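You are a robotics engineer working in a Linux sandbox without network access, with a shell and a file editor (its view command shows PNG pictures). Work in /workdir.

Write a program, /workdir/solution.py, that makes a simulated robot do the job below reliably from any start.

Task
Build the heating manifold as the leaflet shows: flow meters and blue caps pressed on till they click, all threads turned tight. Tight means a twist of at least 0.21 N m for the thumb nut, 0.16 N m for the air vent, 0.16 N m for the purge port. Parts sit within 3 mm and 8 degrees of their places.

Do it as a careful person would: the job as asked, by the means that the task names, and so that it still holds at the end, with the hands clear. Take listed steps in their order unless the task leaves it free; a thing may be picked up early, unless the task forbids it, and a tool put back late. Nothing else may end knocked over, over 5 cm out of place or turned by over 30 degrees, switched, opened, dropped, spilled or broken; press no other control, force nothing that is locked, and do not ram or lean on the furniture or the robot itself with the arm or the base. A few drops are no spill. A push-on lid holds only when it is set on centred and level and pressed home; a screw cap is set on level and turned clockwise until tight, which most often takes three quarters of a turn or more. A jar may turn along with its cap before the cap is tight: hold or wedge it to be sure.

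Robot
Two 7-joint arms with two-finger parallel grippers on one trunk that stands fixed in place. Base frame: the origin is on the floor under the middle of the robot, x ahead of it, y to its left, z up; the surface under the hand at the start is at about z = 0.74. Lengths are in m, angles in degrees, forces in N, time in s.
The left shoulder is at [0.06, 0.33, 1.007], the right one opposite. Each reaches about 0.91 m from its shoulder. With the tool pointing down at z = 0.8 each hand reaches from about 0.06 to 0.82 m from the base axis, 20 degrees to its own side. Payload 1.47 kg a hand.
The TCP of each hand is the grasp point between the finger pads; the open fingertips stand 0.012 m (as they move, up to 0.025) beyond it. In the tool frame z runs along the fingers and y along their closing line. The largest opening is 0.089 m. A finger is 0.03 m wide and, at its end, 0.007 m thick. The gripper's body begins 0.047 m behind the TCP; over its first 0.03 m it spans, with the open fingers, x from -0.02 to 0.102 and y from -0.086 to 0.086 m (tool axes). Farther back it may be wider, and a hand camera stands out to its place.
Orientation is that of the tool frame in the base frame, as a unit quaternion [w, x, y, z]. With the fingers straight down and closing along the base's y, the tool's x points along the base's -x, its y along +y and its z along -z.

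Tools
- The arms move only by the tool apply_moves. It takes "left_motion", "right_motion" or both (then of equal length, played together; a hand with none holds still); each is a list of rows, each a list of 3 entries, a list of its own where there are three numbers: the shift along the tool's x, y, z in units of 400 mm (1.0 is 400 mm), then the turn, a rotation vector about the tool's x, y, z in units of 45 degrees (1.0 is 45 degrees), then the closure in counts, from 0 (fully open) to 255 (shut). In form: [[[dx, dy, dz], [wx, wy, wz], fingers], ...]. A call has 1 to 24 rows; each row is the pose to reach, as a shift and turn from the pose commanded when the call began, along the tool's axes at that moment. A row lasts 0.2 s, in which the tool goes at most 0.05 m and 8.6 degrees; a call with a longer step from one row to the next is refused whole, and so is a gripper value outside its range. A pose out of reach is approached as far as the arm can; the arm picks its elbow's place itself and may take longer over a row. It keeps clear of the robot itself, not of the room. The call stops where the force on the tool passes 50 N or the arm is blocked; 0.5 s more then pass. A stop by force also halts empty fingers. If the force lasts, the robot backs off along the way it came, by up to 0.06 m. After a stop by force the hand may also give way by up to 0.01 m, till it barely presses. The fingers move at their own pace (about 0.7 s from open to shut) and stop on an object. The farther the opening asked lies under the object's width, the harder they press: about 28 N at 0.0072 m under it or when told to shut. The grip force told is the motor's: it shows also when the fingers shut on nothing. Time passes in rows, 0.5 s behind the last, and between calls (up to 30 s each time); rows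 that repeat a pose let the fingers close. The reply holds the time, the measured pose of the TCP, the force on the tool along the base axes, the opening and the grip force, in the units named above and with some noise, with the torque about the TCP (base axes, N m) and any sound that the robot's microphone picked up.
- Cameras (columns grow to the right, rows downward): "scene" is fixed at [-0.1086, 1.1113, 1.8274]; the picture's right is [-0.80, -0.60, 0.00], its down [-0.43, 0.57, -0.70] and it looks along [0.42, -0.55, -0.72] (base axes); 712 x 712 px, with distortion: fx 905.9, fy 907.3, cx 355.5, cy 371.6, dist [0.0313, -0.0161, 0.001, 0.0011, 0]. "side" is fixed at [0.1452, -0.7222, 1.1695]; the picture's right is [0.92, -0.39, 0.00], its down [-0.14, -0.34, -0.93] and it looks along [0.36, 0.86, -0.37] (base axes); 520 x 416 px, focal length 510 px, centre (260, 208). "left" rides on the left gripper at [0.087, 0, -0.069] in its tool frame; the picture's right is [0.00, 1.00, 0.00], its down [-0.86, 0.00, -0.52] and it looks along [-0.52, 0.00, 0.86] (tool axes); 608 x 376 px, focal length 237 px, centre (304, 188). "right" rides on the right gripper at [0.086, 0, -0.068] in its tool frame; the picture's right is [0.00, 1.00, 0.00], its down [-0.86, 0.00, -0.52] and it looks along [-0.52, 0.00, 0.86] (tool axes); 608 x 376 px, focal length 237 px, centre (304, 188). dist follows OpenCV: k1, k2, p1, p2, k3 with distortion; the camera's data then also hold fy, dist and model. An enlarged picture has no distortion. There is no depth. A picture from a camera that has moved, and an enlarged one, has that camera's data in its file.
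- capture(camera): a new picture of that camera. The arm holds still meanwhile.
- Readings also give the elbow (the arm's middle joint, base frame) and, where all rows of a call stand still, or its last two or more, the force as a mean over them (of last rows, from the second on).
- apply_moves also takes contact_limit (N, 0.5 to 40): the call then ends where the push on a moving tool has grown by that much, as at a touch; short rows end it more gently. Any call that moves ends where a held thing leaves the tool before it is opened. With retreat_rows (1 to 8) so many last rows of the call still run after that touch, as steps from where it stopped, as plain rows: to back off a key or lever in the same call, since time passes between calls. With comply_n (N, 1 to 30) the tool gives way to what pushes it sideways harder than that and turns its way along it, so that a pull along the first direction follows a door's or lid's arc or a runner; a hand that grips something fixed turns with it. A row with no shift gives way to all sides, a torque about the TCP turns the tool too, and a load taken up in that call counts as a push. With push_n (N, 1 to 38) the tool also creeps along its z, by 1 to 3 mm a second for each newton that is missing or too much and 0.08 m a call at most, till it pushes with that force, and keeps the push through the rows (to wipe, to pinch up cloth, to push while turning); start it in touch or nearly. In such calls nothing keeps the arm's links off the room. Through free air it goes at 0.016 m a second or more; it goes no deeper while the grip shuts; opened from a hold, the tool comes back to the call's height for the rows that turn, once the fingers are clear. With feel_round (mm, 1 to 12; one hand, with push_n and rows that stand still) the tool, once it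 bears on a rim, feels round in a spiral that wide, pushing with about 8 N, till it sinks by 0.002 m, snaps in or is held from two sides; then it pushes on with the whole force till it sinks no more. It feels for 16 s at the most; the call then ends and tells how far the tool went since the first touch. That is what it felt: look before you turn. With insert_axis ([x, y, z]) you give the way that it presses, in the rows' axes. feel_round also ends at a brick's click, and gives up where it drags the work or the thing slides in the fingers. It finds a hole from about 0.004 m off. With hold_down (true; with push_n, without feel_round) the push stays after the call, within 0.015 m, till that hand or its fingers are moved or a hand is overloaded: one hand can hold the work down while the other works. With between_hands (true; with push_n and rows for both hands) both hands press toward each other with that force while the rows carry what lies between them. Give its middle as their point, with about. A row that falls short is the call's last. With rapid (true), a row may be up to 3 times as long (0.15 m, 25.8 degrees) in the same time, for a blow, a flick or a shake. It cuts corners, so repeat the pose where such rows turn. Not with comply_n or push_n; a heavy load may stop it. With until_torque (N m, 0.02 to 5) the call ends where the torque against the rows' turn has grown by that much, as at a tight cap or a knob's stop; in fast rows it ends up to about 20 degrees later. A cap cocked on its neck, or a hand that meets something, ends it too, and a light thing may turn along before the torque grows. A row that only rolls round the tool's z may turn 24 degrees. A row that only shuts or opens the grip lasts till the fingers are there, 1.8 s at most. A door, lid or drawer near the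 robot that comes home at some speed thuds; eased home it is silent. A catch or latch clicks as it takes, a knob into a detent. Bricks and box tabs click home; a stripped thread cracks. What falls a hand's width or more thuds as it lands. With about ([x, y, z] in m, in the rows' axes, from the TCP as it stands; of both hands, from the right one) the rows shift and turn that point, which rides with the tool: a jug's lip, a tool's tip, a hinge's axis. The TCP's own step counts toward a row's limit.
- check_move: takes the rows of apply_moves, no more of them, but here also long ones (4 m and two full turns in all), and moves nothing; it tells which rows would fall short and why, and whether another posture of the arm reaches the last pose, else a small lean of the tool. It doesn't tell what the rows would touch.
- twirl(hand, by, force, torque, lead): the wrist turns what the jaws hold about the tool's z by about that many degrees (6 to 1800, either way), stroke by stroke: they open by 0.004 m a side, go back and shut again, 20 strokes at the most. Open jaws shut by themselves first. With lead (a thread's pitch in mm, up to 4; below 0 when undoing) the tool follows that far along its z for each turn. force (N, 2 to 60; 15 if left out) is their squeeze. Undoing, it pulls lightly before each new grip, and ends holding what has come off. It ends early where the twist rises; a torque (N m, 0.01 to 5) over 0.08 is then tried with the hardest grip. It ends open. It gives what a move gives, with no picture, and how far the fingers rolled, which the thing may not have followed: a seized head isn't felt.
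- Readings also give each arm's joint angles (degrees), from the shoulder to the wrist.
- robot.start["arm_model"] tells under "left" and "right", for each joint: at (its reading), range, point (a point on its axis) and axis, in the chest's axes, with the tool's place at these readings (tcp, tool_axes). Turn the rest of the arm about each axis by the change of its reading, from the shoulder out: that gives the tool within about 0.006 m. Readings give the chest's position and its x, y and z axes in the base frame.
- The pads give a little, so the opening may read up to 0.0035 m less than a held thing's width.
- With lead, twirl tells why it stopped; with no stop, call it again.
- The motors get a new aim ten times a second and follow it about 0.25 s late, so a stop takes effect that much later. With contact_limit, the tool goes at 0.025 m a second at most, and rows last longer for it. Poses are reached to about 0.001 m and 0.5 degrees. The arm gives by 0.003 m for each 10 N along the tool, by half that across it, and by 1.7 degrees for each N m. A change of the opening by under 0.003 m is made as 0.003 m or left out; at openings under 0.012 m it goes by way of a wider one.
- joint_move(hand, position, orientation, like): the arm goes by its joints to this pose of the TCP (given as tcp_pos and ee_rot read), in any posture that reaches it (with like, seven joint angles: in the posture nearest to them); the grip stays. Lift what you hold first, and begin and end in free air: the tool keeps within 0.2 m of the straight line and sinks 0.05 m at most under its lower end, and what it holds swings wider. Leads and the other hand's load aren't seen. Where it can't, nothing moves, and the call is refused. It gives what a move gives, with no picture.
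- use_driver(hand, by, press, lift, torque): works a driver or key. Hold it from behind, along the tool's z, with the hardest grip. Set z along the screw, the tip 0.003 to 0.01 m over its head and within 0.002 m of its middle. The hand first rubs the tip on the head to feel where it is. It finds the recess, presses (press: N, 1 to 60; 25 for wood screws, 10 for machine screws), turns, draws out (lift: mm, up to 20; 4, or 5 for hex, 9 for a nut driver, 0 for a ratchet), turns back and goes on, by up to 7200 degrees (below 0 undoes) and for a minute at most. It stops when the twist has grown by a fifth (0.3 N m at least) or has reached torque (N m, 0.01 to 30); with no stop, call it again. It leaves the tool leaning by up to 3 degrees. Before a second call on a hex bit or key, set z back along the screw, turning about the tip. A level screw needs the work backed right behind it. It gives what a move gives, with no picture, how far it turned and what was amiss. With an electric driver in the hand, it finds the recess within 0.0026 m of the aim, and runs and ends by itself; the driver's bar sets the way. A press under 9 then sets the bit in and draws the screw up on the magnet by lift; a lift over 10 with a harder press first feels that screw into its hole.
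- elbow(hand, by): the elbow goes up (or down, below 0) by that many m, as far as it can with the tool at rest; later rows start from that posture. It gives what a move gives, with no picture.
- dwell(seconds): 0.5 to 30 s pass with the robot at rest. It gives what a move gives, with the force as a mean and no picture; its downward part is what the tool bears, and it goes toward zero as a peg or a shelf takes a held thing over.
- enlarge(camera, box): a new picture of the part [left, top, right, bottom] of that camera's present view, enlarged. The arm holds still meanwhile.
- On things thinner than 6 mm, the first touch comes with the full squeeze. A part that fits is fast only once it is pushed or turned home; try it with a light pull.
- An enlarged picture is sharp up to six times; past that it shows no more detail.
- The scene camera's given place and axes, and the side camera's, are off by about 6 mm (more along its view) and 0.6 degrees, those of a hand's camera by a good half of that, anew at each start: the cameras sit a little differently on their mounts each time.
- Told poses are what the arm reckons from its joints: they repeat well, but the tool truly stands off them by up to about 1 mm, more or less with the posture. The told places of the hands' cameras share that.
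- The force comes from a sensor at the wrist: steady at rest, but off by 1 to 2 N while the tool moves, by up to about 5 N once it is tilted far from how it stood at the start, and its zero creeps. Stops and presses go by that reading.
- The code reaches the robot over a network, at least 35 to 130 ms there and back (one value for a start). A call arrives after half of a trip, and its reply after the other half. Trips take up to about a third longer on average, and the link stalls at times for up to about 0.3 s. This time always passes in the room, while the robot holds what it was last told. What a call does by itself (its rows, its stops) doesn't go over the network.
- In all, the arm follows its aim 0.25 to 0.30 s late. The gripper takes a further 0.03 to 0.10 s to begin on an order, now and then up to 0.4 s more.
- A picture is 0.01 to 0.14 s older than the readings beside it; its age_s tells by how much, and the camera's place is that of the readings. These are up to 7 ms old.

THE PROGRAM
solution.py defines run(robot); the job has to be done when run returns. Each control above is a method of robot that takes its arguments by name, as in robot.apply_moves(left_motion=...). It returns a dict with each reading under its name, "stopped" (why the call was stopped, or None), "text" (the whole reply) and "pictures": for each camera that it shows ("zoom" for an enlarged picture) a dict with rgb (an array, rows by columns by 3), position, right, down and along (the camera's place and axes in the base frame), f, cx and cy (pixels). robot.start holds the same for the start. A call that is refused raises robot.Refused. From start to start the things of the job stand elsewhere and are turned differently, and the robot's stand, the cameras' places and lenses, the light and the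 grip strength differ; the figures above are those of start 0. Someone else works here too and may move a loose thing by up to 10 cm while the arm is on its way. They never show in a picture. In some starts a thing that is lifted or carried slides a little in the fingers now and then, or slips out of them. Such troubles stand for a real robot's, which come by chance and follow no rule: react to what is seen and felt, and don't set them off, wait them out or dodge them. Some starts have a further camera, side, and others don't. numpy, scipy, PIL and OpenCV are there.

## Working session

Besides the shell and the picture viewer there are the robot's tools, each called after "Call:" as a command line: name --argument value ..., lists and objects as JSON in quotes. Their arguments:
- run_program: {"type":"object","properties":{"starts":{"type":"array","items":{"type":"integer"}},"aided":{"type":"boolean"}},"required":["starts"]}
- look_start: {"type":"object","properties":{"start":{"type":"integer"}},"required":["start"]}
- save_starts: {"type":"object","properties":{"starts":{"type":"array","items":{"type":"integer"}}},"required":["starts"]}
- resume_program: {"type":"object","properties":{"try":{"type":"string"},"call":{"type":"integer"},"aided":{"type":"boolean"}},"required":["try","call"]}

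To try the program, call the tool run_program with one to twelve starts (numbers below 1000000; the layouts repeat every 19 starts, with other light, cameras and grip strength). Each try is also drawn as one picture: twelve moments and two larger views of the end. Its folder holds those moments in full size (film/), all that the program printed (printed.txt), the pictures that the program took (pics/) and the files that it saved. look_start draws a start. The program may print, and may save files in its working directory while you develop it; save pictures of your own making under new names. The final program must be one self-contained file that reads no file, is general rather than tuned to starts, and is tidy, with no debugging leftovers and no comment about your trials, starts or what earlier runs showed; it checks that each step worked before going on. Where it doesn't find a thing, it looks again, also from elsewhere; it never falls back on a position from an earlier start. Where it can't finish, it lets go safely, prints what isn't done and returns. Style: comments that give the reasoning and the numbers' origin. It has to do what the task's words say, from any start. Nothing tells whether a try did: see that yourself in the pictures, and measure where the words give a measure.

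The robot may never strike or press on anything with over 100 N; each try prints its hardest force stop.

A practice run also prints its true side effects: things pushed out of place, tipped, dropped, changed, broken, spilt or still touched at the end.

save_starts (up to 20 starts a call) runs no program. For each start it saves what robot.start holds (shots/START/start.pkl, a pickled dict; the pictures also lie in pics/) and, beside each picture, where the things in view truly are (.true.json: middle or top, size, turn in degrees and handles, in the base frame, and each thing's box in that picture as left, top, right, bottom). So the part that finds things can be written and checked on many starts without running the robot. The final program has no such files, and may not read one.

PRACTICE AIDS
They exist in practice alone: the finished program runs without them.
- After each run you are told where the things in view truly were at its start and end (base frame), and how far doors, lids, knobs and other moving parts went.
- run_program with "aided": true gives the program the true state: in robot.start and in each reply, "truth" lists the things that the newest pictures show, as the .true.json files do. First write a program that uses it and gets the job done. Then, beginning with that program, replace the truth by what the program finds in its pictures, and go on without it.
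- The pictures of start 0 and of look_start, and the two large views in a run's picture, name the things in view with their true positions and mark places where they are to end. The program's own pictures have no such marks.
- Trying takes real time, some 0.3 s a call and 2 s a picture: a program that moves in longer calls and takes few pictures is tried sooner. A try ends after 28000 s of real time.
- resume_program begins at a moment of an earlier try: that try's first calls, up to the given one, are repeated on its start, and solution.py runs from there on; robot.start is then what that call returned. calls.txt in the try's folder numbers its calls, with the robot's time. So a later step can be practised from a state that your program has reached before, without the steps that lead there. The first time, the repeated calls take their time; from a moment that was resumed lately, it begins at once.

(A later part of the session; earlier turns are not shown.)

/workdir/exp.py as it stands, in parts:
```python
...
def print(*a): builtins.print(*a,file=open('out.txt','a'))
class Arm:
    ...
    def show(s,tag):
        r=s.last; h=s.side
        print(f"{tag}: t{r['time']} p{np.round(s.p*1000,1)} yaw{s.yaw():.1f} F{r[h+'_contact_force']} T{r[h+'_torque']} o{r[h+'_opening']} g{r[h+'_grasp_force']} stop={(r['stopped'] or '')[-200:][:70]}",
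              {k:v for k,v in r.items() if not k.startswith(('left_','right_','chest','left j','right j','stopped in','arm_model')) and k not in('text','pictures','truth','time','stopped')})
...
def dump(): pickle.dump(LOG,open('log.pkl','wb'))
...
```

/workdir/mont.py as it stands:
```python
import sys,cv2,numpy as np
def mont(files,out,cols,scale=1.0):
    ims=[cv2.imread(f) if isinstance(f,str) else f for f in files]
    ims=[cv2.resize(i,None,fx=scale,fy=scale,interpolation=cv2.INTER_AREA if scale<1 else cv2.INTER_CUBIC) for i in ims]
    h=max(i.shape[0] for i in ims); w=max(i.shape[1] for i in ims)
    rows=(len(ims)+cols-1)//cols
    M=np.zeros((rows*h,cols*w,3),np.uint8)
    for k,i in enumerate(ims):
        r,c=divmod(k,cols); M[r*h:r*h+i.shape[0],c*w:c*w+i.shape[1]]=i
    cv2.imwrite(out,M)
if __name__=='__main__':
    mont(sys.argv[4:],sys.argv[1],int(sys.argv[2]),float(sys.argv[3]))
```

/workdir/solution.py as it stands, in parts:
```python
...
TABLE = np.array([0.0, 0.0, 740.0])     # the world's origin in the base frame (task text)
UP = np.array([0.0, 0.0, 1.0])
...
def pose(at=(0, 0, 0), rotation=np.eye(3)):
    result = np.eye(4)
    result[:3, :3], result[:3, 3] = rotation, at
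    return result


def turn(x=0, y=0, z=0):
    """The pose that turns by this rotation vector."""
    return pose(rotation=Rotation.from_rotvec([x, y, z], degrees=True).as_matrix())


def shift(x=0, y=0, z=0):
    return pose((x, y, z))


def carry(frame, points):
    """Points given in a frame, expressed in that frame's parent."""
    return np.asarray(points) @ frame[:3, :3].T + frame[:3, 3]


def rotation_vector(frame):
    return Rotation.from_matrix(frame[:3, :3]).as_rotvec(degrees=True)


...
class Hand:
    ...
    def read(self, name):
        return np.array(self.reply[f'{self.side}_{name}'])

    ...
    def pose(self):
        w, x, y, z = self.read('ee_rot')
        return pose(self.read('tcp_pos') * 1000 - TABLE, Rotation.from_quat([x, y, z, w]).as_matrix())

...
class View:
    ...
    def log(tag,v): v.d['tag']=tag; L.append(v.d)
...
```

```bash
cd /workdir; cat > src/b_shapes.py <<'E'


# -------------------------------------------------------------------- shapes
# Every thing is a few convex solids.  Their sizes were measured in close pictures.

MATERIALS = ('table', 'brass', 'steel', 'red', 'blue', 'black', 'sheet', 'wood', 'paper', 'hole', 'unsure')


class Solid:
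    def __init__(self, material, corners):
        self.material, self.corners = MATERIALS.index(material), np.array(corners, float)
        planes = ConvexHull(self.corners).equations
        self.planes = planes[np.unique(planes.round(3), axis=0, return_index=True)[1]]
        self.middle = (self.corners.min(0) + self.corners.max(0)) / 2
        self.radius = norm(self.corners - self.middle, axis=1).max()


def box(material, xs, ys, zs, at=np.eye(4)):
    return Solid(material, carry(at, [(x, y, z) for x in xs for y in ys for z in zs]))


def lathe(material, *profile, sides=24, at=np.eye(4)):
    """A solid of revolution from (radius, height) pairs; with six sides, a flat faces x."""
    angles = (np.arange(sides) + 0.5) * 2 * np.pi / sides
    return Solid(material, carry(at, [(r * np.cos(a), r * np.sin(a), z) for r, z in profile for a in angles]))


def rod(material, radius, low, high, **options):
    return lathe(material, (radius, low), (radius, high), **options)


def hole(radius, height, at=np.eye(4)):
    """A hole shows as a dark disc on the face that it opens in."""
    return rod('hole', radius, height - 0.05, height + 0.05, at=at)


def cast(origin, rays, things):
    """For each ray: how far along it the first solid is, which one that is, and its material."""
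    reach = np.full(len(rays), np.inf)
    struck, material = np.full(len(rays), None), np.zeros(len(rays), int)
    squares = (rays ** 2).sum(1)
    for thing in things:
        start, local = carry(inv(thing.pose), origin), rays @ thing.pose[:3, :3]
        for solid in thing.kind.solids:
            gap = solid.middle - start
            near = np.flatnonzero(gap @ gap - (local @ gap) ** 2 / squares < solid.radius ** 2)
            if not len(near):
                continue
            rate = local[near] @ solid.planes[:, :3].T + 1e-12
            meet = -(solid.planes[:, :3] @ start + solid.planes[:, 3]) / rate
            enter = np.where(rate < 0, meet, -np.inf).max(1)
            first = (enter > 0) & (enter < np.where(rate > 0, meet, np.inf).min(1)) & (enter < reach[near])
            near = near[first]
            reach[near], struck[near], material[near] = enter[first], solid, solid.material
    return reach, struck, material


def grid(xs, ys):
    return np.stack(np.meshgrid(xs, ys, indexing='ij'), -1).reshape(-1, 2)


class Kind:
    """What all things of one name share.

    Round parts have their foot at the origin and their axis along z; long ones lie along y.
    rests names the ways that it can rest on the table, each as a turn about y.
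    """

    def __init__(self, name, solids, count=1, long=False, **rests):
        self.name, self.solids, self.count, self.long = name, solids, count, long
        self.corners = np.vstack([solid.corners for solid in solids])
        self.low, self.high = self.corners.min(0), self.corners.max(0)
        self.middle = np.array([0, 0, (self.low[2] + self.high[2]) / 2])
        self.radius = norm(self.corners - self.middle, axis=1).max()
        self.rests = {}
        for rest, angle in dict(upright=0, **rests).items():
            turned = turn(y=angle) @ shift(*-self.middle)
            self.rests[rest] = shift(z=-carry(turned, self.corners)[:, 2].min()) @ turned


class Thing:
    def __init__(self, kind, at):
        self.kind, self.pose = kind, at

    @property
    def middle(self):
        return carry(self.pose, self.kind.middle)

    @property
    def axis(self):
        return self.pose[:3, 2]

    @property
    def corners(self):
        return carry(self.pose, self.kind.corners)

    def from_above(self, spacing):
        """Points of its upper surface in a square grid, with their materials."""
        low, high = self.corners.min(0), self.corners.max(0)
        spots = grid(*(np.arange(low[i] + (high[i] - low[i]) % spacing / 2, high[i], spacing) for i in (0, 1)))
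        eye = self.middle + UP * 1e5
        rays = np.c_[spots, np.zeros(len(spots))] - eye
        reach, _, material = cast(eye, rays, [self])
        seen = np.isfinite(reach)
        return eye + rays[seen] * reach[seen, None], material[seen]


PORTS = (80, 30, -20, -78)      # along a bar from its middle, from the coloured end on
PORT_TOP = 30                   # over the bar's axis
BAR_SIDEWAYS, BAR_HEIGHT, STUD_OUT, STUD_TOP = 42.3, 32, 122.7, 74      # on the plate
BLOCK_HOLES, BLOCK_TOP = (-90, -30, 30, 90), 18.5


def bar_solids(colour, outward):
    along = turn(x=-90) @ turn(z=90)
    solids = [Solid('steel', [(x * s, y, z * t) for x, z in ((16, 13.5), (15.3, 15.3), (13.5, 16))
                              for y in (-133, 133) for s in (-1, 1) for t in (-1, 1)]),
              box(colour, (-16.3, 16.3), (-107, 107), (-11, 11)),
              rod('brass', 20.8, 133, 147, sides=6, at=along), rod('brass', 20.8, -147, -133, sides=6, at=along),
              lathe(colour, (15, 147), (15, 165), (13, 167), at=along)]
    for y in PORTS:
        solids += [rod('brass', 14.8, 16, 20, at=shift(y=y)), rod('brass', 10.3, 20, PORT_TOP, at=shift(y=y)),
                   hole(7.1, PORT_TOP, shift(y=y))]
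    for y in PORTS[:3]:
        outlet = shift(y=y) @ turn(y=90 * outward)
        solids += [rod('brass', 9.3, 16, 23, sides=6, at=outlet), rod(colour, 8, 23, 35, at=outlet)]
    return solids


def plate_solids():
    solids = [box('sheet', (-75, 75), (-150, 150), (0, 4.5))]
    for end in (shift(y=STUD_OUT), shift(y=-STUD_OUT)):
        solids += [box('steel', (-70, 70), (-10, 10), (4.5, 16), end), rod('steel', 3.8, 16, STUD_TOP, at=end)]
        solids += [box(colour, (side * inner, side * (inner + 5.9)), (-9, 9), (16, 33), end)
                   for colour, side in (('red', -1), ('blue', 1)) for inner in (18.8, 60)]
    return solids


PLATE = Kind('back plate', plate_solids(), long=True)
BLOCK = Kind('wooden block', [box('wood', (-25, 25), (-120, 120), (0, BLOCK_TOP))]
             + [hole(6.9, BLOCK_TOP, shift(y=y)) for y in BLOCK_HOLES], 2, long=True)
LEAFLET = Kind('leaflet', [box('paper', (0, 2), (-210, 210), (0, 297), turn(y=25))], long=True)
SUPPLY = Kind('supply bar', bar_solids('red', -1), long=True)
RETURN = Kind('return bar', bar_solids('blue', 1), long=True)
STRAP = Kind('clamp strap', [box('steel', (-10, 10), (-60, 60), (0, 10)), hole(5.5, 10)], 2, long=True)
NUT = Kind('thumb nut', [rod('brass', 9, 0, 4), rod('brass', 14.7, 4, 14), hole(4.5, 14)], 2)
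METER = Kind('flow meter', [lathe('brass', (5, 0), (6, 1), (6, 12)), rod('brass', 11.8, 12, 20, sides=6),
                            rod('steel', 7.5, 20, 55), rod('black', 7.5, 55, 58)], 3, lying=94)
RING = Kind('lock ring', [rod('red', 12.7, 0, 12), hole(8.2, 12)], 3)
INSERT = Kind('valve insert', [lathe('brass', (5, 0), (6, 1), (6, 12)), lathe('brass', (9.4, 12), (9.4, 22), (8.4, 23)),
                               rod('steel', 2.5, 23, 28)], 3)
CAP = Kind('valve cap', [lathe('blue', (15, 0), (15, 29), (13, 31))], 3)
PURGE = Kind('purge port', [rod('brass', 5.6, 0, 10), rod('steel', 9, 10, 19), rod('steel', 15, 19, 33, sides=6),
                            rod('black', 13, 33, 48)], lying=90)
VENT = Kind('air vent', [rod('brass', 5.7, 0, 10), rod('brass', 11, 10, 16, sides=6),
                         lathe('brass', (12, 16), (15, 19), (15, 54), (13, 56)), rod('red', 5, 56, 64)], lying=90)
KINDS = (PLATE, LEAFLET, SUPPLY, RETURN, BLOCK, STRAP, VENT, METER, PURGE, CAP, NUT, RING, INSERT)


def tongue(half_width, ys, zs, radius):
    """A plate with rounded corners, as the fingers are made of."""
    arc = np.linspace(0, np.pi / 2, 5)
    return Solid('black', [(side * (half_width - radius + radius * np.cos(a)), y, z)
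                           for a in arc for side in (-1, 1) for y in ys
                           for z in (zs[1] - radius + radius * np.sin(a), zs[0] + radius - radius * np.sin(a))])


# A finger, from the middle of its pad's face at the height of its tip: pad, plate, rib and linkage.
FINGER = Kind('finger', [tongue(14.89, (0, 2.13), (-39.6, -1.59), 4.07), tongue(15.39, (2.13, 6.96), (-40, 0), 4.18),
                         tongue(7.37, (6, 13.93), (-50, -7.39), 7.36), box('unsure', (-17, 17), (1, 50), (-80, -37))])


def fingertip(opening):
    """How far the tips stand beyond the TCP: they swing on links 55 mm long."""
    return 12 + np.sqrt(55 ** 2 - (opening / 2 - 8.98) ** 2) - 42.04


def fingers(tool, opening):
    return [Thing(FINGER, tool @ turn(z=side) @ shift(0, opening / 2, fingertip(opening))) for side in (0, 180)]
E
cat > src/c_fit.py <<'E'


# ------------------------------------------------------------------ pictures

class View:
    """A picture from a hand's camera, with how the hand stood."""

    def __init__(self, picture, hand):
        self.image = cv2.GaussianBlur(np.asarray(picture['rgb'], np.float32), (0, 0), 0.9)
        self.size = np.array(self.image.shape[1::-1])
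        self.focal = picture['f']
        self.centre = np.array([picture['cx'], picture['cy']]) - 0.5    # told from the pixel's corner
        self.hand, self.tool, self.opening = hand, hand.pose, hand.opening

    @property
    def camera(self):
        return self.tool @ self.hand.mount

    @property
    def fingers(self):
        return fingers(self.tool, self.opening)

    def project(self, points):
        """Pixels and depths of points."""
        local = carry(inv(self.camera), points)
        depth = np.maximum(local[..., 2], 1.0)
        return local[..., :2] / depth[..., None] * self.focal + self.centre, depth

    def inside(self, pixels, margin=0):
        return ((pixels >= margin) & (pixels <= self.size - 1 - margin)).all(-1)

    def cast(self, pixels, things):
        camera = self.camera
        rays = np.c_[(pixels - self.centre) / self.focal, np.ones(len(pixels))] @ camera[:3, :3].T
        return cast(camera[:3, 3], rays, things)

    def outline(self, things, others):
        """Points along the things' visible edges between materials, with their normals in the picture."""
        points, normals, owners = [], [], []
        for thing in things:
            for solid in thing.kind.solids:
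                if MATERIALS[solid.material] == 'unsure':
                    continue
                corners = carry(thing.pose, solid.corners)
                pixels, depth = self.project(corners)
                if depth.min() < 20 or (pixels.max(0) < 0).any() or (pixels.min(0) > self.size).any():
                    continue
                hull = cv2.convexHull(pixels.astype(np.float32), returnPoints=False)[:, 0]
                after = np.roll(hull, -1)
                sides = pixels[after] - pixels[hull]
                lengths = norm(sides, axis=1) + 1e-9
                ends = np.cumsum(lengths)
                marks = np.arange(1, ends[-1], np.clip(ends[-1] / 40, 2, 6))
                side = np.searchsorted(ends, marks)
                left = ((ends[side] - marks) / lengths[side])[:, None]
                points.append(corners[hull[side]] * left + corners[after[side]] * (1 - left))
                normals.append((sides[:, ::-1] * [1, -1] / lengths[:, None])[side])
                owners += [solid] * len(marks)
        if not owners:
            return np.zeros((0, 3)), np.zeros((0, 2))
        points, normals, owners = np.vstack(points), np.vstack(normals), np.array(owners)
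        pixels, depth = self.project(points)
        keep = self.inside(pixels, 4)
        points, normals, owners, pixels, depth = (a[keep] for a in (points, normals, owners, pixels, depth))
        _, struck, within = self.cast(pixels - 0.7 * normals, things + others)
        behind, _, without = self.cast(pixels + 1.5 * normals, things + others)
        keep = (struck == owners) & (behind > depth - 0.7) & (within != without) & (without != MATERIALS.index('unsure'))
        return points[keep], normals[keep]

    def edges(self, pixels, normals, width):
        """Offsets along each normal, and how much of an edge lies at each (0 to 1).

        A change of colour counts more than one of brightness, which shadows also make.
        """
        offsets = np.arange(-width - 2, width + 2.01, 0.5)
        spots = (pixels[:, None] + offsets[:, None] * normals[:, None]).astype(np.float32)
        colours = cv2.remap(self.image, spots, None, cv2.INTER_CUBIC, borderMode=cv2.BORDER_REPLICATE)
        change, hue = colours[:, 2:] - colours[:, :-2], colours[:, 1:-1] + 10
        brighter = (change * hue).sum(2) / norm(hue, axis=2)
        step = np.sqrt(brighter ** 2 + 6 * np.maximum((change ** 2).sum(2) - brighter ** 2, 0))
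        before, here, after = step[:, :-2], step[:, 1:-1], step[:, 2:]
        peak = (here >= before) & (here > after)
        between = 0.25 * (before - after) / np.where(peak, before - 2 * here + after, np.inf)
        return offsets[2:-2] + between, peak * here ** 2 / (here ** 2 + 10 ** 2)


def align(sights, frame, freedom, scales):
    """The rigid motion that lays outlines best on the pictures' edges.

    sights(motion) lists, for each picture, (view, the moved things, things that may hide them).
    The motion is about frame's origin; freedom is how far it likely goes along and about
    frame's axes.  Each outline point is drawn to the edges within a scale (mm) of it, from
    coarse to fine.  Also returns the share of the outline that found an edge.
    """
    stiffness = 1 / (np.array(freedom, float) ** 2 + 1e-8)
    total, support = np.zeros(6), 0.0
    motion = np.eye(4)
    for scale in scales:
        found = []
        for view, things, others in sights(motion):
            points, normals = view.outline(things, others)
            if len(points) < 5:
                continue
            pixels, depth = view.project(points)
            density = view.focal / depth
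            blur = np.maximum(scale * density, 0.7)
            offsets, strength = view.edges(pixels, normals, np.ceil(min(2.5 * blur.max(), 80)))
            slope = -((pixels - view.centre) * normals).sum(1) / view.focal
            push = (np.c_[normals, slope] * density[:, None]) @ view.camera[:3, :3].T @ frame[:3, :3]
            arm = carry(inv(frame), points) - total[:3]
            found.append((np.c_[push, np.radians(np.cross(arm, push))], offsets, strength, blur,
                          np.maximum(0.3 * density, 0.7)))
        if not found:
            return motion, 0.0
        step = np.zeros(6)
        for _ in range(12):
            matrix, pull, trusts = np.diag(stiffness), -stiffness * total, []
            for rates, offsets, strength, blur, noise in found:
                weights = strength * np.exp(-0.5 * ((offsets - (rates @ step)[:, None]) / blur[:, None]) ** 2)
                sums = weights.sum(1)
                trusts.append(sums / (sums + 0.15))
                weighted = rates * (trusts[-1] / noise ** 2)[:, None]
                matrix = matrix + weighted.T @ rates
                pull = pull + weighted.T @ ((weights * offsets).sum(1) / (sums + 1e-9))
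            step = np.linalg.solve(matrix, pull)
        total, support = total + step, np.concatenate(trusts).mean()
        motion = frame @ shift(*total[:3]) @ turn(*total[3:]) @ inv(frame)
    return motion, support


def fit(things, views, others, freedom, scales, frame=None):
    """Moves the things, as one body, to where the views show them; returns the support."""
    def sights(motion):
        moved = [Thing(thing.kind, motion @ thing.pose) for thing in things]
        return [(view, moved, list(others) + view.fingers) for view in views]

    motion, support = align(sights, shift(*things[0].middle) if frame is None else frame, freedom, scales)
    for thing in things:
        thing.pose = motion @ thing.pose
    return support


def calibrate(hand, views):
    """Corrects the camera's place on the hand so that the fingers stand where they show.

    It is told to within a few mm and some tenths of a degree (task text).
    """
    for view in views:
        view.tool = np.eye(4)

    def sights(motion):
        return [(view, [Thing(FINGER, motion @ finger.pose) for finger in view.fingers], []) for view in views]

    motion, support = align(sights, hand.mount, (3, 3, 4, 0.3, 0.3, 0.3), (4, 3, 2, 1, 0.5, 0.3))
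    hand.mount = inv(motion) @ hand.mount
    return support
E
cat > build.py <<'E'
import sys,glob
s=''.join(open(f).read() for f in sorted(glob.glob('src/*.py')))
open('lib.py','w').write(s)
for f in sys.argv[1:]:
    if f!='lib': s+=open('dev/%s.py'%f).read()
if 'lib' not in sys.argv: open('solution.py','w').write(s)
E
cat > off.py <<'E'
# offline helpers
import pickle,glob,json,os,time,sys
os.system('python3 build.py lib')
from lib import *
from mont import mont
np.set_printoptions(precision=2,suppress=True,linewidth=200)
class FH:
    def __init__(s,side,mount): s.side=side; s.mount=mount; s.table_colour=None
def survey(k,cal=True):
    L=pickle.load(open(glob.glob('runs/01[89]_start%d'%k)[0]+'/log.pkl','rb')); H={}; V=[]
    for l in L:
        h=H.setdefault(l['side'],FH(l['side'],l['mount'])); h.pose=l['tool']; h.opening=l['opening']; v=View(l,h); v.tag=l['tag']; v.rgb=l['rgb']; V.append(v)
    if cal:
        C=pickle.load(open('cal.pkl','rb'))
        for s in H: H[s].mount=C[k,s]
    return H,V
NAME={k.name:k for k in KINDS}
def true_thing(t):
    k=NAME[t['name']]; c=np.array(t['centre'])*1000-TABLE; y=t['yaw']
    if k is PLATE: return Thing(k,shift(c[0],c[1],0)@turn(z=y+90))
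    if k in(SUPPLY,RETURN): return Thing(k,shift(*c)@turn(z=y)@shift(10,7.5 if k is SUPPLY else -7.5,-6)@turn(z=90))
    if k is STRAP: y+=90
    if t['tilt']>45: return Thing(k,shift(c[0],c[1],0)@turn(z=y)@k.rests['lying'])
    return Thing(k,shift(*c)@turn(z=y)@shift(*-k.middle))
def truth(k):
    T={}
    for f in glob.glob('shots/%d/pics/*.true.json'%(k%19)):
        for t in json.load(open(f))['things']: T[(t['name'],tuple(t['centre']))]=t
    return [true_thing(t) for t in T.values()]
def overlay(v,things,others=None,s=1,col=(0,255,0),im=None):
    if im is None: im=cv2.resize(np.ascontiguousarray(v.rgb[:,:,::-1]),None,fx=s,fy=s,interpolation=cv2.INTER_CUBIC)
    for u in (v.project(v.outline(things,v.fingers if others is None else others)[0])[0]+.5)*s-.5: cv2.circle(im,(int(u[0]*16),int(u[1]*16)),8,col,-1,cv2.LINE_AA,4)
    return im
E
cat > t7.py <<'E'
from off import *
C={}
for k in range(19):
    H,V=survey(k,False); o=''
    for s,h in H.items():
        m0=h.mount; F=[v for v in V if v.tag=='finger' and v.hand is h]; t=time.time()
        sup=calibrate(h,F); d=inv(m0)@h.mount; C[k,s]=h.mount; m1=h.mount
        E=[]
        for g in(F[:2],F[2:]):
            h.mount=m0; calibrate(h,g); e=inv(m1)@h.mount; E.append(np.r_[e[:3,3],rotation_vector(e)])
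        o+=f' {s[0]} {sup:.2f} {d[:3,3].round(1)} {rotation_vector(d)} halves {abs(E[0]-E[1])[:3].max():.2f} {abs(E[0]-E[1])[3:].max():.2f}'
    print(k,o,round(time.time()-t,1))
pickle.dump(C,open('cal.pkl','wb'))
M=np.array([np.r_[m[:3,3],rotation_vector(inv(C[0,'left'])@m)] for m in C.values()]); print(M.mean(0),M.std(0))
E
python3 t7.py
```

```text
0  l 0.84 [-1.2  1.8  0.8] [-0.1   0.03  0.02] halves 0.45 0.02 r 0.84 [ -0.5   0.1 -10.3] [-0.17  0.24 -0.34] halves 0.66 0.04 0.3
1  l 0.85 [ 1.6 -0.1  1.1] [-0.3   0.04  0.18] halves 0.38 0.21 r 0.84 [2.2 1.3 1.2] [-0.22 -0.18  0.1 ] halves 0.60 0.06 0.4
2  l 0.86 [-2.6  3.2 -3.3] [-0.16  0.38  0.09] halves 0.28 0.03 r 0.85 [-0.8  0.9  4.1] [ 0.02 -0.46  0.24] halves 0.18 0.08 0.4
3  l 0.86 [ 2.4 -1.4 -6.7] [-0.21  0.52  0.04] halves 0.34 0.13 r 0.86 [ 1.  -1.3  3.7] [-0.04  0.04  0.1 ] halves 0.34 0.01 0.4
4  l 0.86 [1.  3.1 0.1] [-0.22  0.13 -0.04] halves 0.13 0.07 r 0.84 [-1.7 -1.8  0.9] [-0.08 -0.12 -0.01] halves 0.76 0.04 0.3
5  l 0.86 [-2.4  1.5 -0.3] [-0.01 -0.17 -0.06] halves 0.37 0.09 r 0.85 [1.8 4.2 1.1] [-0.33 -0.05 -0.18] halves 0.42 0.22 0.4
6  l 0.86 [-1.4  0.4  4.7] [-0.25  0.17  0.04] halves 0.48 0.14 r 0.85 [0.1 2.5 1.2] [-0.12 -0.06 -0.29] halves 0.77 0.08 0.3
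7  l 0.86 [-4.3  0.7 -4.2] [-0.21 -0.12  0.18] halves 0.44 0.12 r 0.85 [ 2.4 -0.2  2.5] [-0.2  -0.09 -0.01] halves 0.62 0.12 0.4
8  l 0.85 [-0.7 -1.5 -4.2] [ 0.09  0.18 -0.03] halves 0.37 0.18 r 0.86 [1.2 1.1 1. ] [-0.34  0.04 -0.42] halves 0.34 0.20 0.4
9  l 0.85 [ 3.6  1.4 -5.4] [-0.23  0.19 -0.02] halves 0.48 0.21 r 0.86 [-1.2  4.1 -2.7] [-0.17  0.21 -0.01] halves 0.39 0.14 0.4
10  l 0.86 [ 3.8 -3.   2.7] [0.11 0.15 0.01] halves 0.49 0.02 r 0.84 [-3.  -3.2 -1.3] [-0.09  0.06 -0.09] halves 0.38 0.12 0.3
11  l 0.86 [-2.1  0.1  4.7] [-0.01  0.26  0.3 ] halves 0.32 0.04 r 0.85 [1.7 1.9 1.8] [-0.03  0.42  0.26] halves 0.22 0.05 0.4
12  l 0.86 [-3.4  0.  -4. ] [-0.27  0.3   0.06] halves 0.23 0.10 r 0.83 [ 0.4  2.2 -5.5] [-0.24 -0.   -0.26] halves 0.55 0.08 0.4
13  l 0.87 [-2.1 -0.2 -1.3] [-0.06  0.05 -0.2 ] halves 0.22 0.08 r 0.85 [ 1.3  1.1 -4.7] [-0.2   0.23 -0.38] halves 0.18 0.04 0.3
14  l 0.85 [-1.1 -3.7 -1.1] [-0.09 -0.11 -0.08] halves 0.92 0.05 r 0.83 [2.9 0.7 4.9] [-0.17  0.03 -0.43] halves 0.50 0.28 0.4
15  l 0.85 [-1.5  5.  -3.9] [-0.21  0.04  0.39] halves 0.19 0.10 r 0.84 [-1.1  3.   3.3] [-0.28 -0.31  0.17] halves 0.20 0.10 0.4
16  l 0.87 [-1.6  1.6  3.3] [-0.01  0.21 -0.14] halves 0.31 0.17 r 0.85 [ 1.7 -2.2 -1.4] [-0.17 -0.08 -0.02] halves 0.20 0.10 0.4
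17  l 0.86 [ 3.3 -1.   4. ] [ 0.   -0.17 -0.13] halves 0.06 0.05 r 0.85 [-1.6  1.8  1.1] [-0.35  0.08  0.14] halves 0.32 0.09 0.4
18  l 0.86 [-3.3  0.3 -4.6] [-0.15  0.41 -0.08] halves 0.59 0.02 r 0.85 [-2.5  1.3 -4.8] [-0.31  0.14 -0.43] halves 0.38 0.19 0.4
[ 86.33  -0.13 -70.12  -0.11   0.13  -0.12] [2.4  2.09 3.31 0.12 0.19 0.18]
```

```bash
cd /workdir; cat > t8.py <<'E'
from off import *
E={}; D=[]; C=pickle.load(open('cal.pkl','rb')); BI=[]
for k in range(19):
    H,V=survey(k); T=truth(k)
    for v in V:
        if v.tag not in('survey','start'): continue
        S=[]
        for t in T:
            u,d=v.project(t.middle)
            if not v.inside(u,20): continue
            c=Thing(t.kind,t.pose); s=fit([c],[v],[o for o in T if o is not t and norm(o.middle-t.middle)<200],(5,5,0,0,0,3),(2,1,.5))
            if s>.5:
                E.setdefault(t.kind.name,[]).append(np.r_[(c.middle-t.middle)[:2],s]); S.append(c)
                if v.tag=='survey': BI.append(np.r_[v.hand.side=='left',(c.middle-t.middle)[:2],k])
        px=grid(np.arange(0,608,2),np.arange(0,376,2)).astype(float)
        r,_,m=v.cast(px,S+v.fingers); m=m.reshape(304,188).T.astype(np.uint8)
        cam=v.camera; ray=np.c_[(px-v.centre)/v.focal,np.ones(len(px))]@cam[:3,:3].T; X=cam[:3,3]-ray*(cam[2,3]/ray[:,2])[:,None]
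        p=T[[t.kind for t in T].index(PLATE)].middle
        on=((abs(X[:,0]-p[0])<190)&(abs(X[:,1]-p[1])<560)).reshape(304,188).T
        im=v.image[::2,::2]; fing=cv2.dilate(((m==10)|(m==5)).astype(np.uint8),np.ones((15,15)))>0
        tab=np.median(im[on&(m==0)&~fing],0)
        D.append((k,v.hand.side,v.tag,im,m,on&~fing,tab))
for n,e in E.items(): e=np.array(e); print(n,len(e),np.median(e,0),e.std(0),abs(e).max(0))
BI=np.array(BI)
for s in(1,0): print(np.array([np.median(BI[(BI[:,0]==s)&(BI[:,3]==k),1:3],0) for k in range(19)]).T.round(1))
for k in range(19): print(k,[[int(d[6].mean()) for d in D if d[0]==k and d[1]==s] for s in('left','right')],[d[6].round() for d in D if d[0]==k and d[2]=='start'])
pickle.dump(D,open('col.pkl','wb'))
E
time python3 t8.py
```

```text
back plate 83 [-0.54  0.24  0.8 ] [1.62 1.07 0.02] [3.73 2.84 0.83]
supply bar 68 [-1.53 -0.11  0.75] [1.61 1.02 0.03] [3.55 4.15 0.79]
return bar 94 [-1.4   0.01  0.75] [1.48 0.95 0.03] [4.03 2.42 0.81]
valve insert 208 [-0.25  0.07  0.83] [1.61 0.83 0.03] [4.57 3.   0.86]
lock ring 116 [-0.71  0.17  0.82] [2.02 1.33 0.04] [6.41 4.3  0.86]
thumb nut 163 [-0.57  0.11  0.85] [1.84 0.96 0.02] [4.75 3.28 0.87]
flow meter 92 [-0.69  0.24  0.81] [1.59 1.09 0.03] [3.99 3.57 0.85]
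valve cap 73 [-0.62  0.11  0.8 ] [1.81 0.89 0.03] [4.29 2.63 0.86]
[[-0.5 -0.8 -1.7 -1.  -0.7 -1.4 -1.9 -2.2 -1.  -1.1 -2.5 -0.5 -1.8 -1.5 -0.4 -1.3 -2.1 -1.7 -1.9]
 [-0.7 -0.4 -0.8 -0.4 -0.2 -0.3  0.   0.3 -0.7 -1.1  0.  -0.8 -0.1  0.8 -0.5 -0.1  0.3 -0.5 -0.3]]
[[-1.6 -1.2 -1.5 -1.  -1.1 -1.3 -3.  -0.9 -0.5 -1.8 -0.2 -2.2 -2.2 -0.4 -2.6 -0.3 -0.6 -1.  -1.1]
 [ 0.3  0.5 -0.   0.6  0.1  0.8  0.1  0.5  1.2  0.9 -0.3  0.5  1.   0.7  0.1  0.4  0.6  0.8  1.4]]
0 [[144, 143, 147, 131, 142], [164, 165, 152, 141, 153]] [array([173., 151., 110.], dtype=float32), array([195., 170., 129.], dtype=float32)]
1 [[198, 190, 170, 195, 186], [168, 179, 187, 165, 184]] [array([252., 199., 144.], dtype=float32), array([205., 175., 127.], dtype=float32)]
2 [[167, 171, 175, 181, 181], [167, 179, 180, 175, 168]] [array([199., 174., 130.], dtype=float32), array([204., 173., 127.], dtype=float32)]
3 [[190, 196, 195, 190, 198], [159, 165, 176, 175, 185]] [array([246., 198., 127.], dtype=float32), array([193., 165., 121.], dtype=float32)]
4 [[171, 166, 184, 167, 181], [155, 178, 153, 163, 150]] [array([199., 176., 139.], dtype=float32), array([183., 160., 124.], dtype=float32)]
5 [[182, 187, 195, 192, 203], [155, 175, 162, 173, 171]] [array([223., 188., 138.], dtype=float32), array([187., 162., 118.], dtype=float32)]
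6 [[163, 178, 180, 193, 203], [176, 166, 184, 176, 183]] [array([195., 169., 125.], dtype=float32), array([205., 183., 141.], dtype=float32)]
7 [[156, 166, 156, 158, 171], [140, 158, 158, 171, 169]] [array([190., 161., 118.], dtype=float32), array([173., 145., 104.], dtype=float32)]
8 [[172, 180, 153, 177, 181], [157, 159, 176, 169, 174]] [array([209., 179., 130.], dtype=float32), array([186., 162., 125.], dtype=float32)]
9 [[190, 170, 191, 177, 194], [178, 182, 193, 187, 187]] [array([221., 200., 151.], dtype=float32), array([208., 186., 140.], dtype=float32)]
10 [[174, 172, 178, 178, 203], [182, 188, 172, 177, 202]] [array([208., 182., 135.], dtype=float32), array([218., 190., 139.], dtype=float32)]
11 [[174, 183, 179, 187, 190], [178, 185, 176, 170, 160]] [array([209., 181., 135.], dtype=float32), array([211., 186., 139.], dtype=float32)]
12 [[185, 193, 187, 196, 194], [184, 201, 181, 176, 205]] [array([222., 191., 143.], dtype=float32), array([223., 188., 142.], dtype=float32)]
13 [[193, 173, 181, 197, 198], [167, 182, 181, 178, 188]] [array([218., 202., 160.], dtype=float32), array([195., 173., 133.], dtype=float32)]
14 [[145, 145, 144, 141, 155], [147, 150, 142, 143, 157]] [array([179., 153., 106.], dtype=float32), array([183., 155., 104.], dtype=float32)]
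15 [[178, 186, 174, 166, 181], [138, 146, 166, 137, 147]] [array([213., 187., 136.], dtype=float32), array([166., 146., 105.], dtype=float32)]
16 [[188, 165, 174, 175, 181], [182, 163, 165, 178, 165]] [array([224., 194., 146.], dtype=float32), array([219., 187., 140.], dtype=float32)]
17 [[174, 176, 175, 179, 179], [172, 163, 166, 140, 167]] [array([189., 182., 153.], dtype=float32), array([193., 179., 146.], dtype=float32)]
18 [[170, 182, 179, 201, 168], [188, 192, 182, 174, 185]] [array([196., 178., 139.], dtype=float32), array([227., 194., 145.], dtype=float32)]
real	0m16.468s
user	0m17.397s
sys	0m0.832s
```

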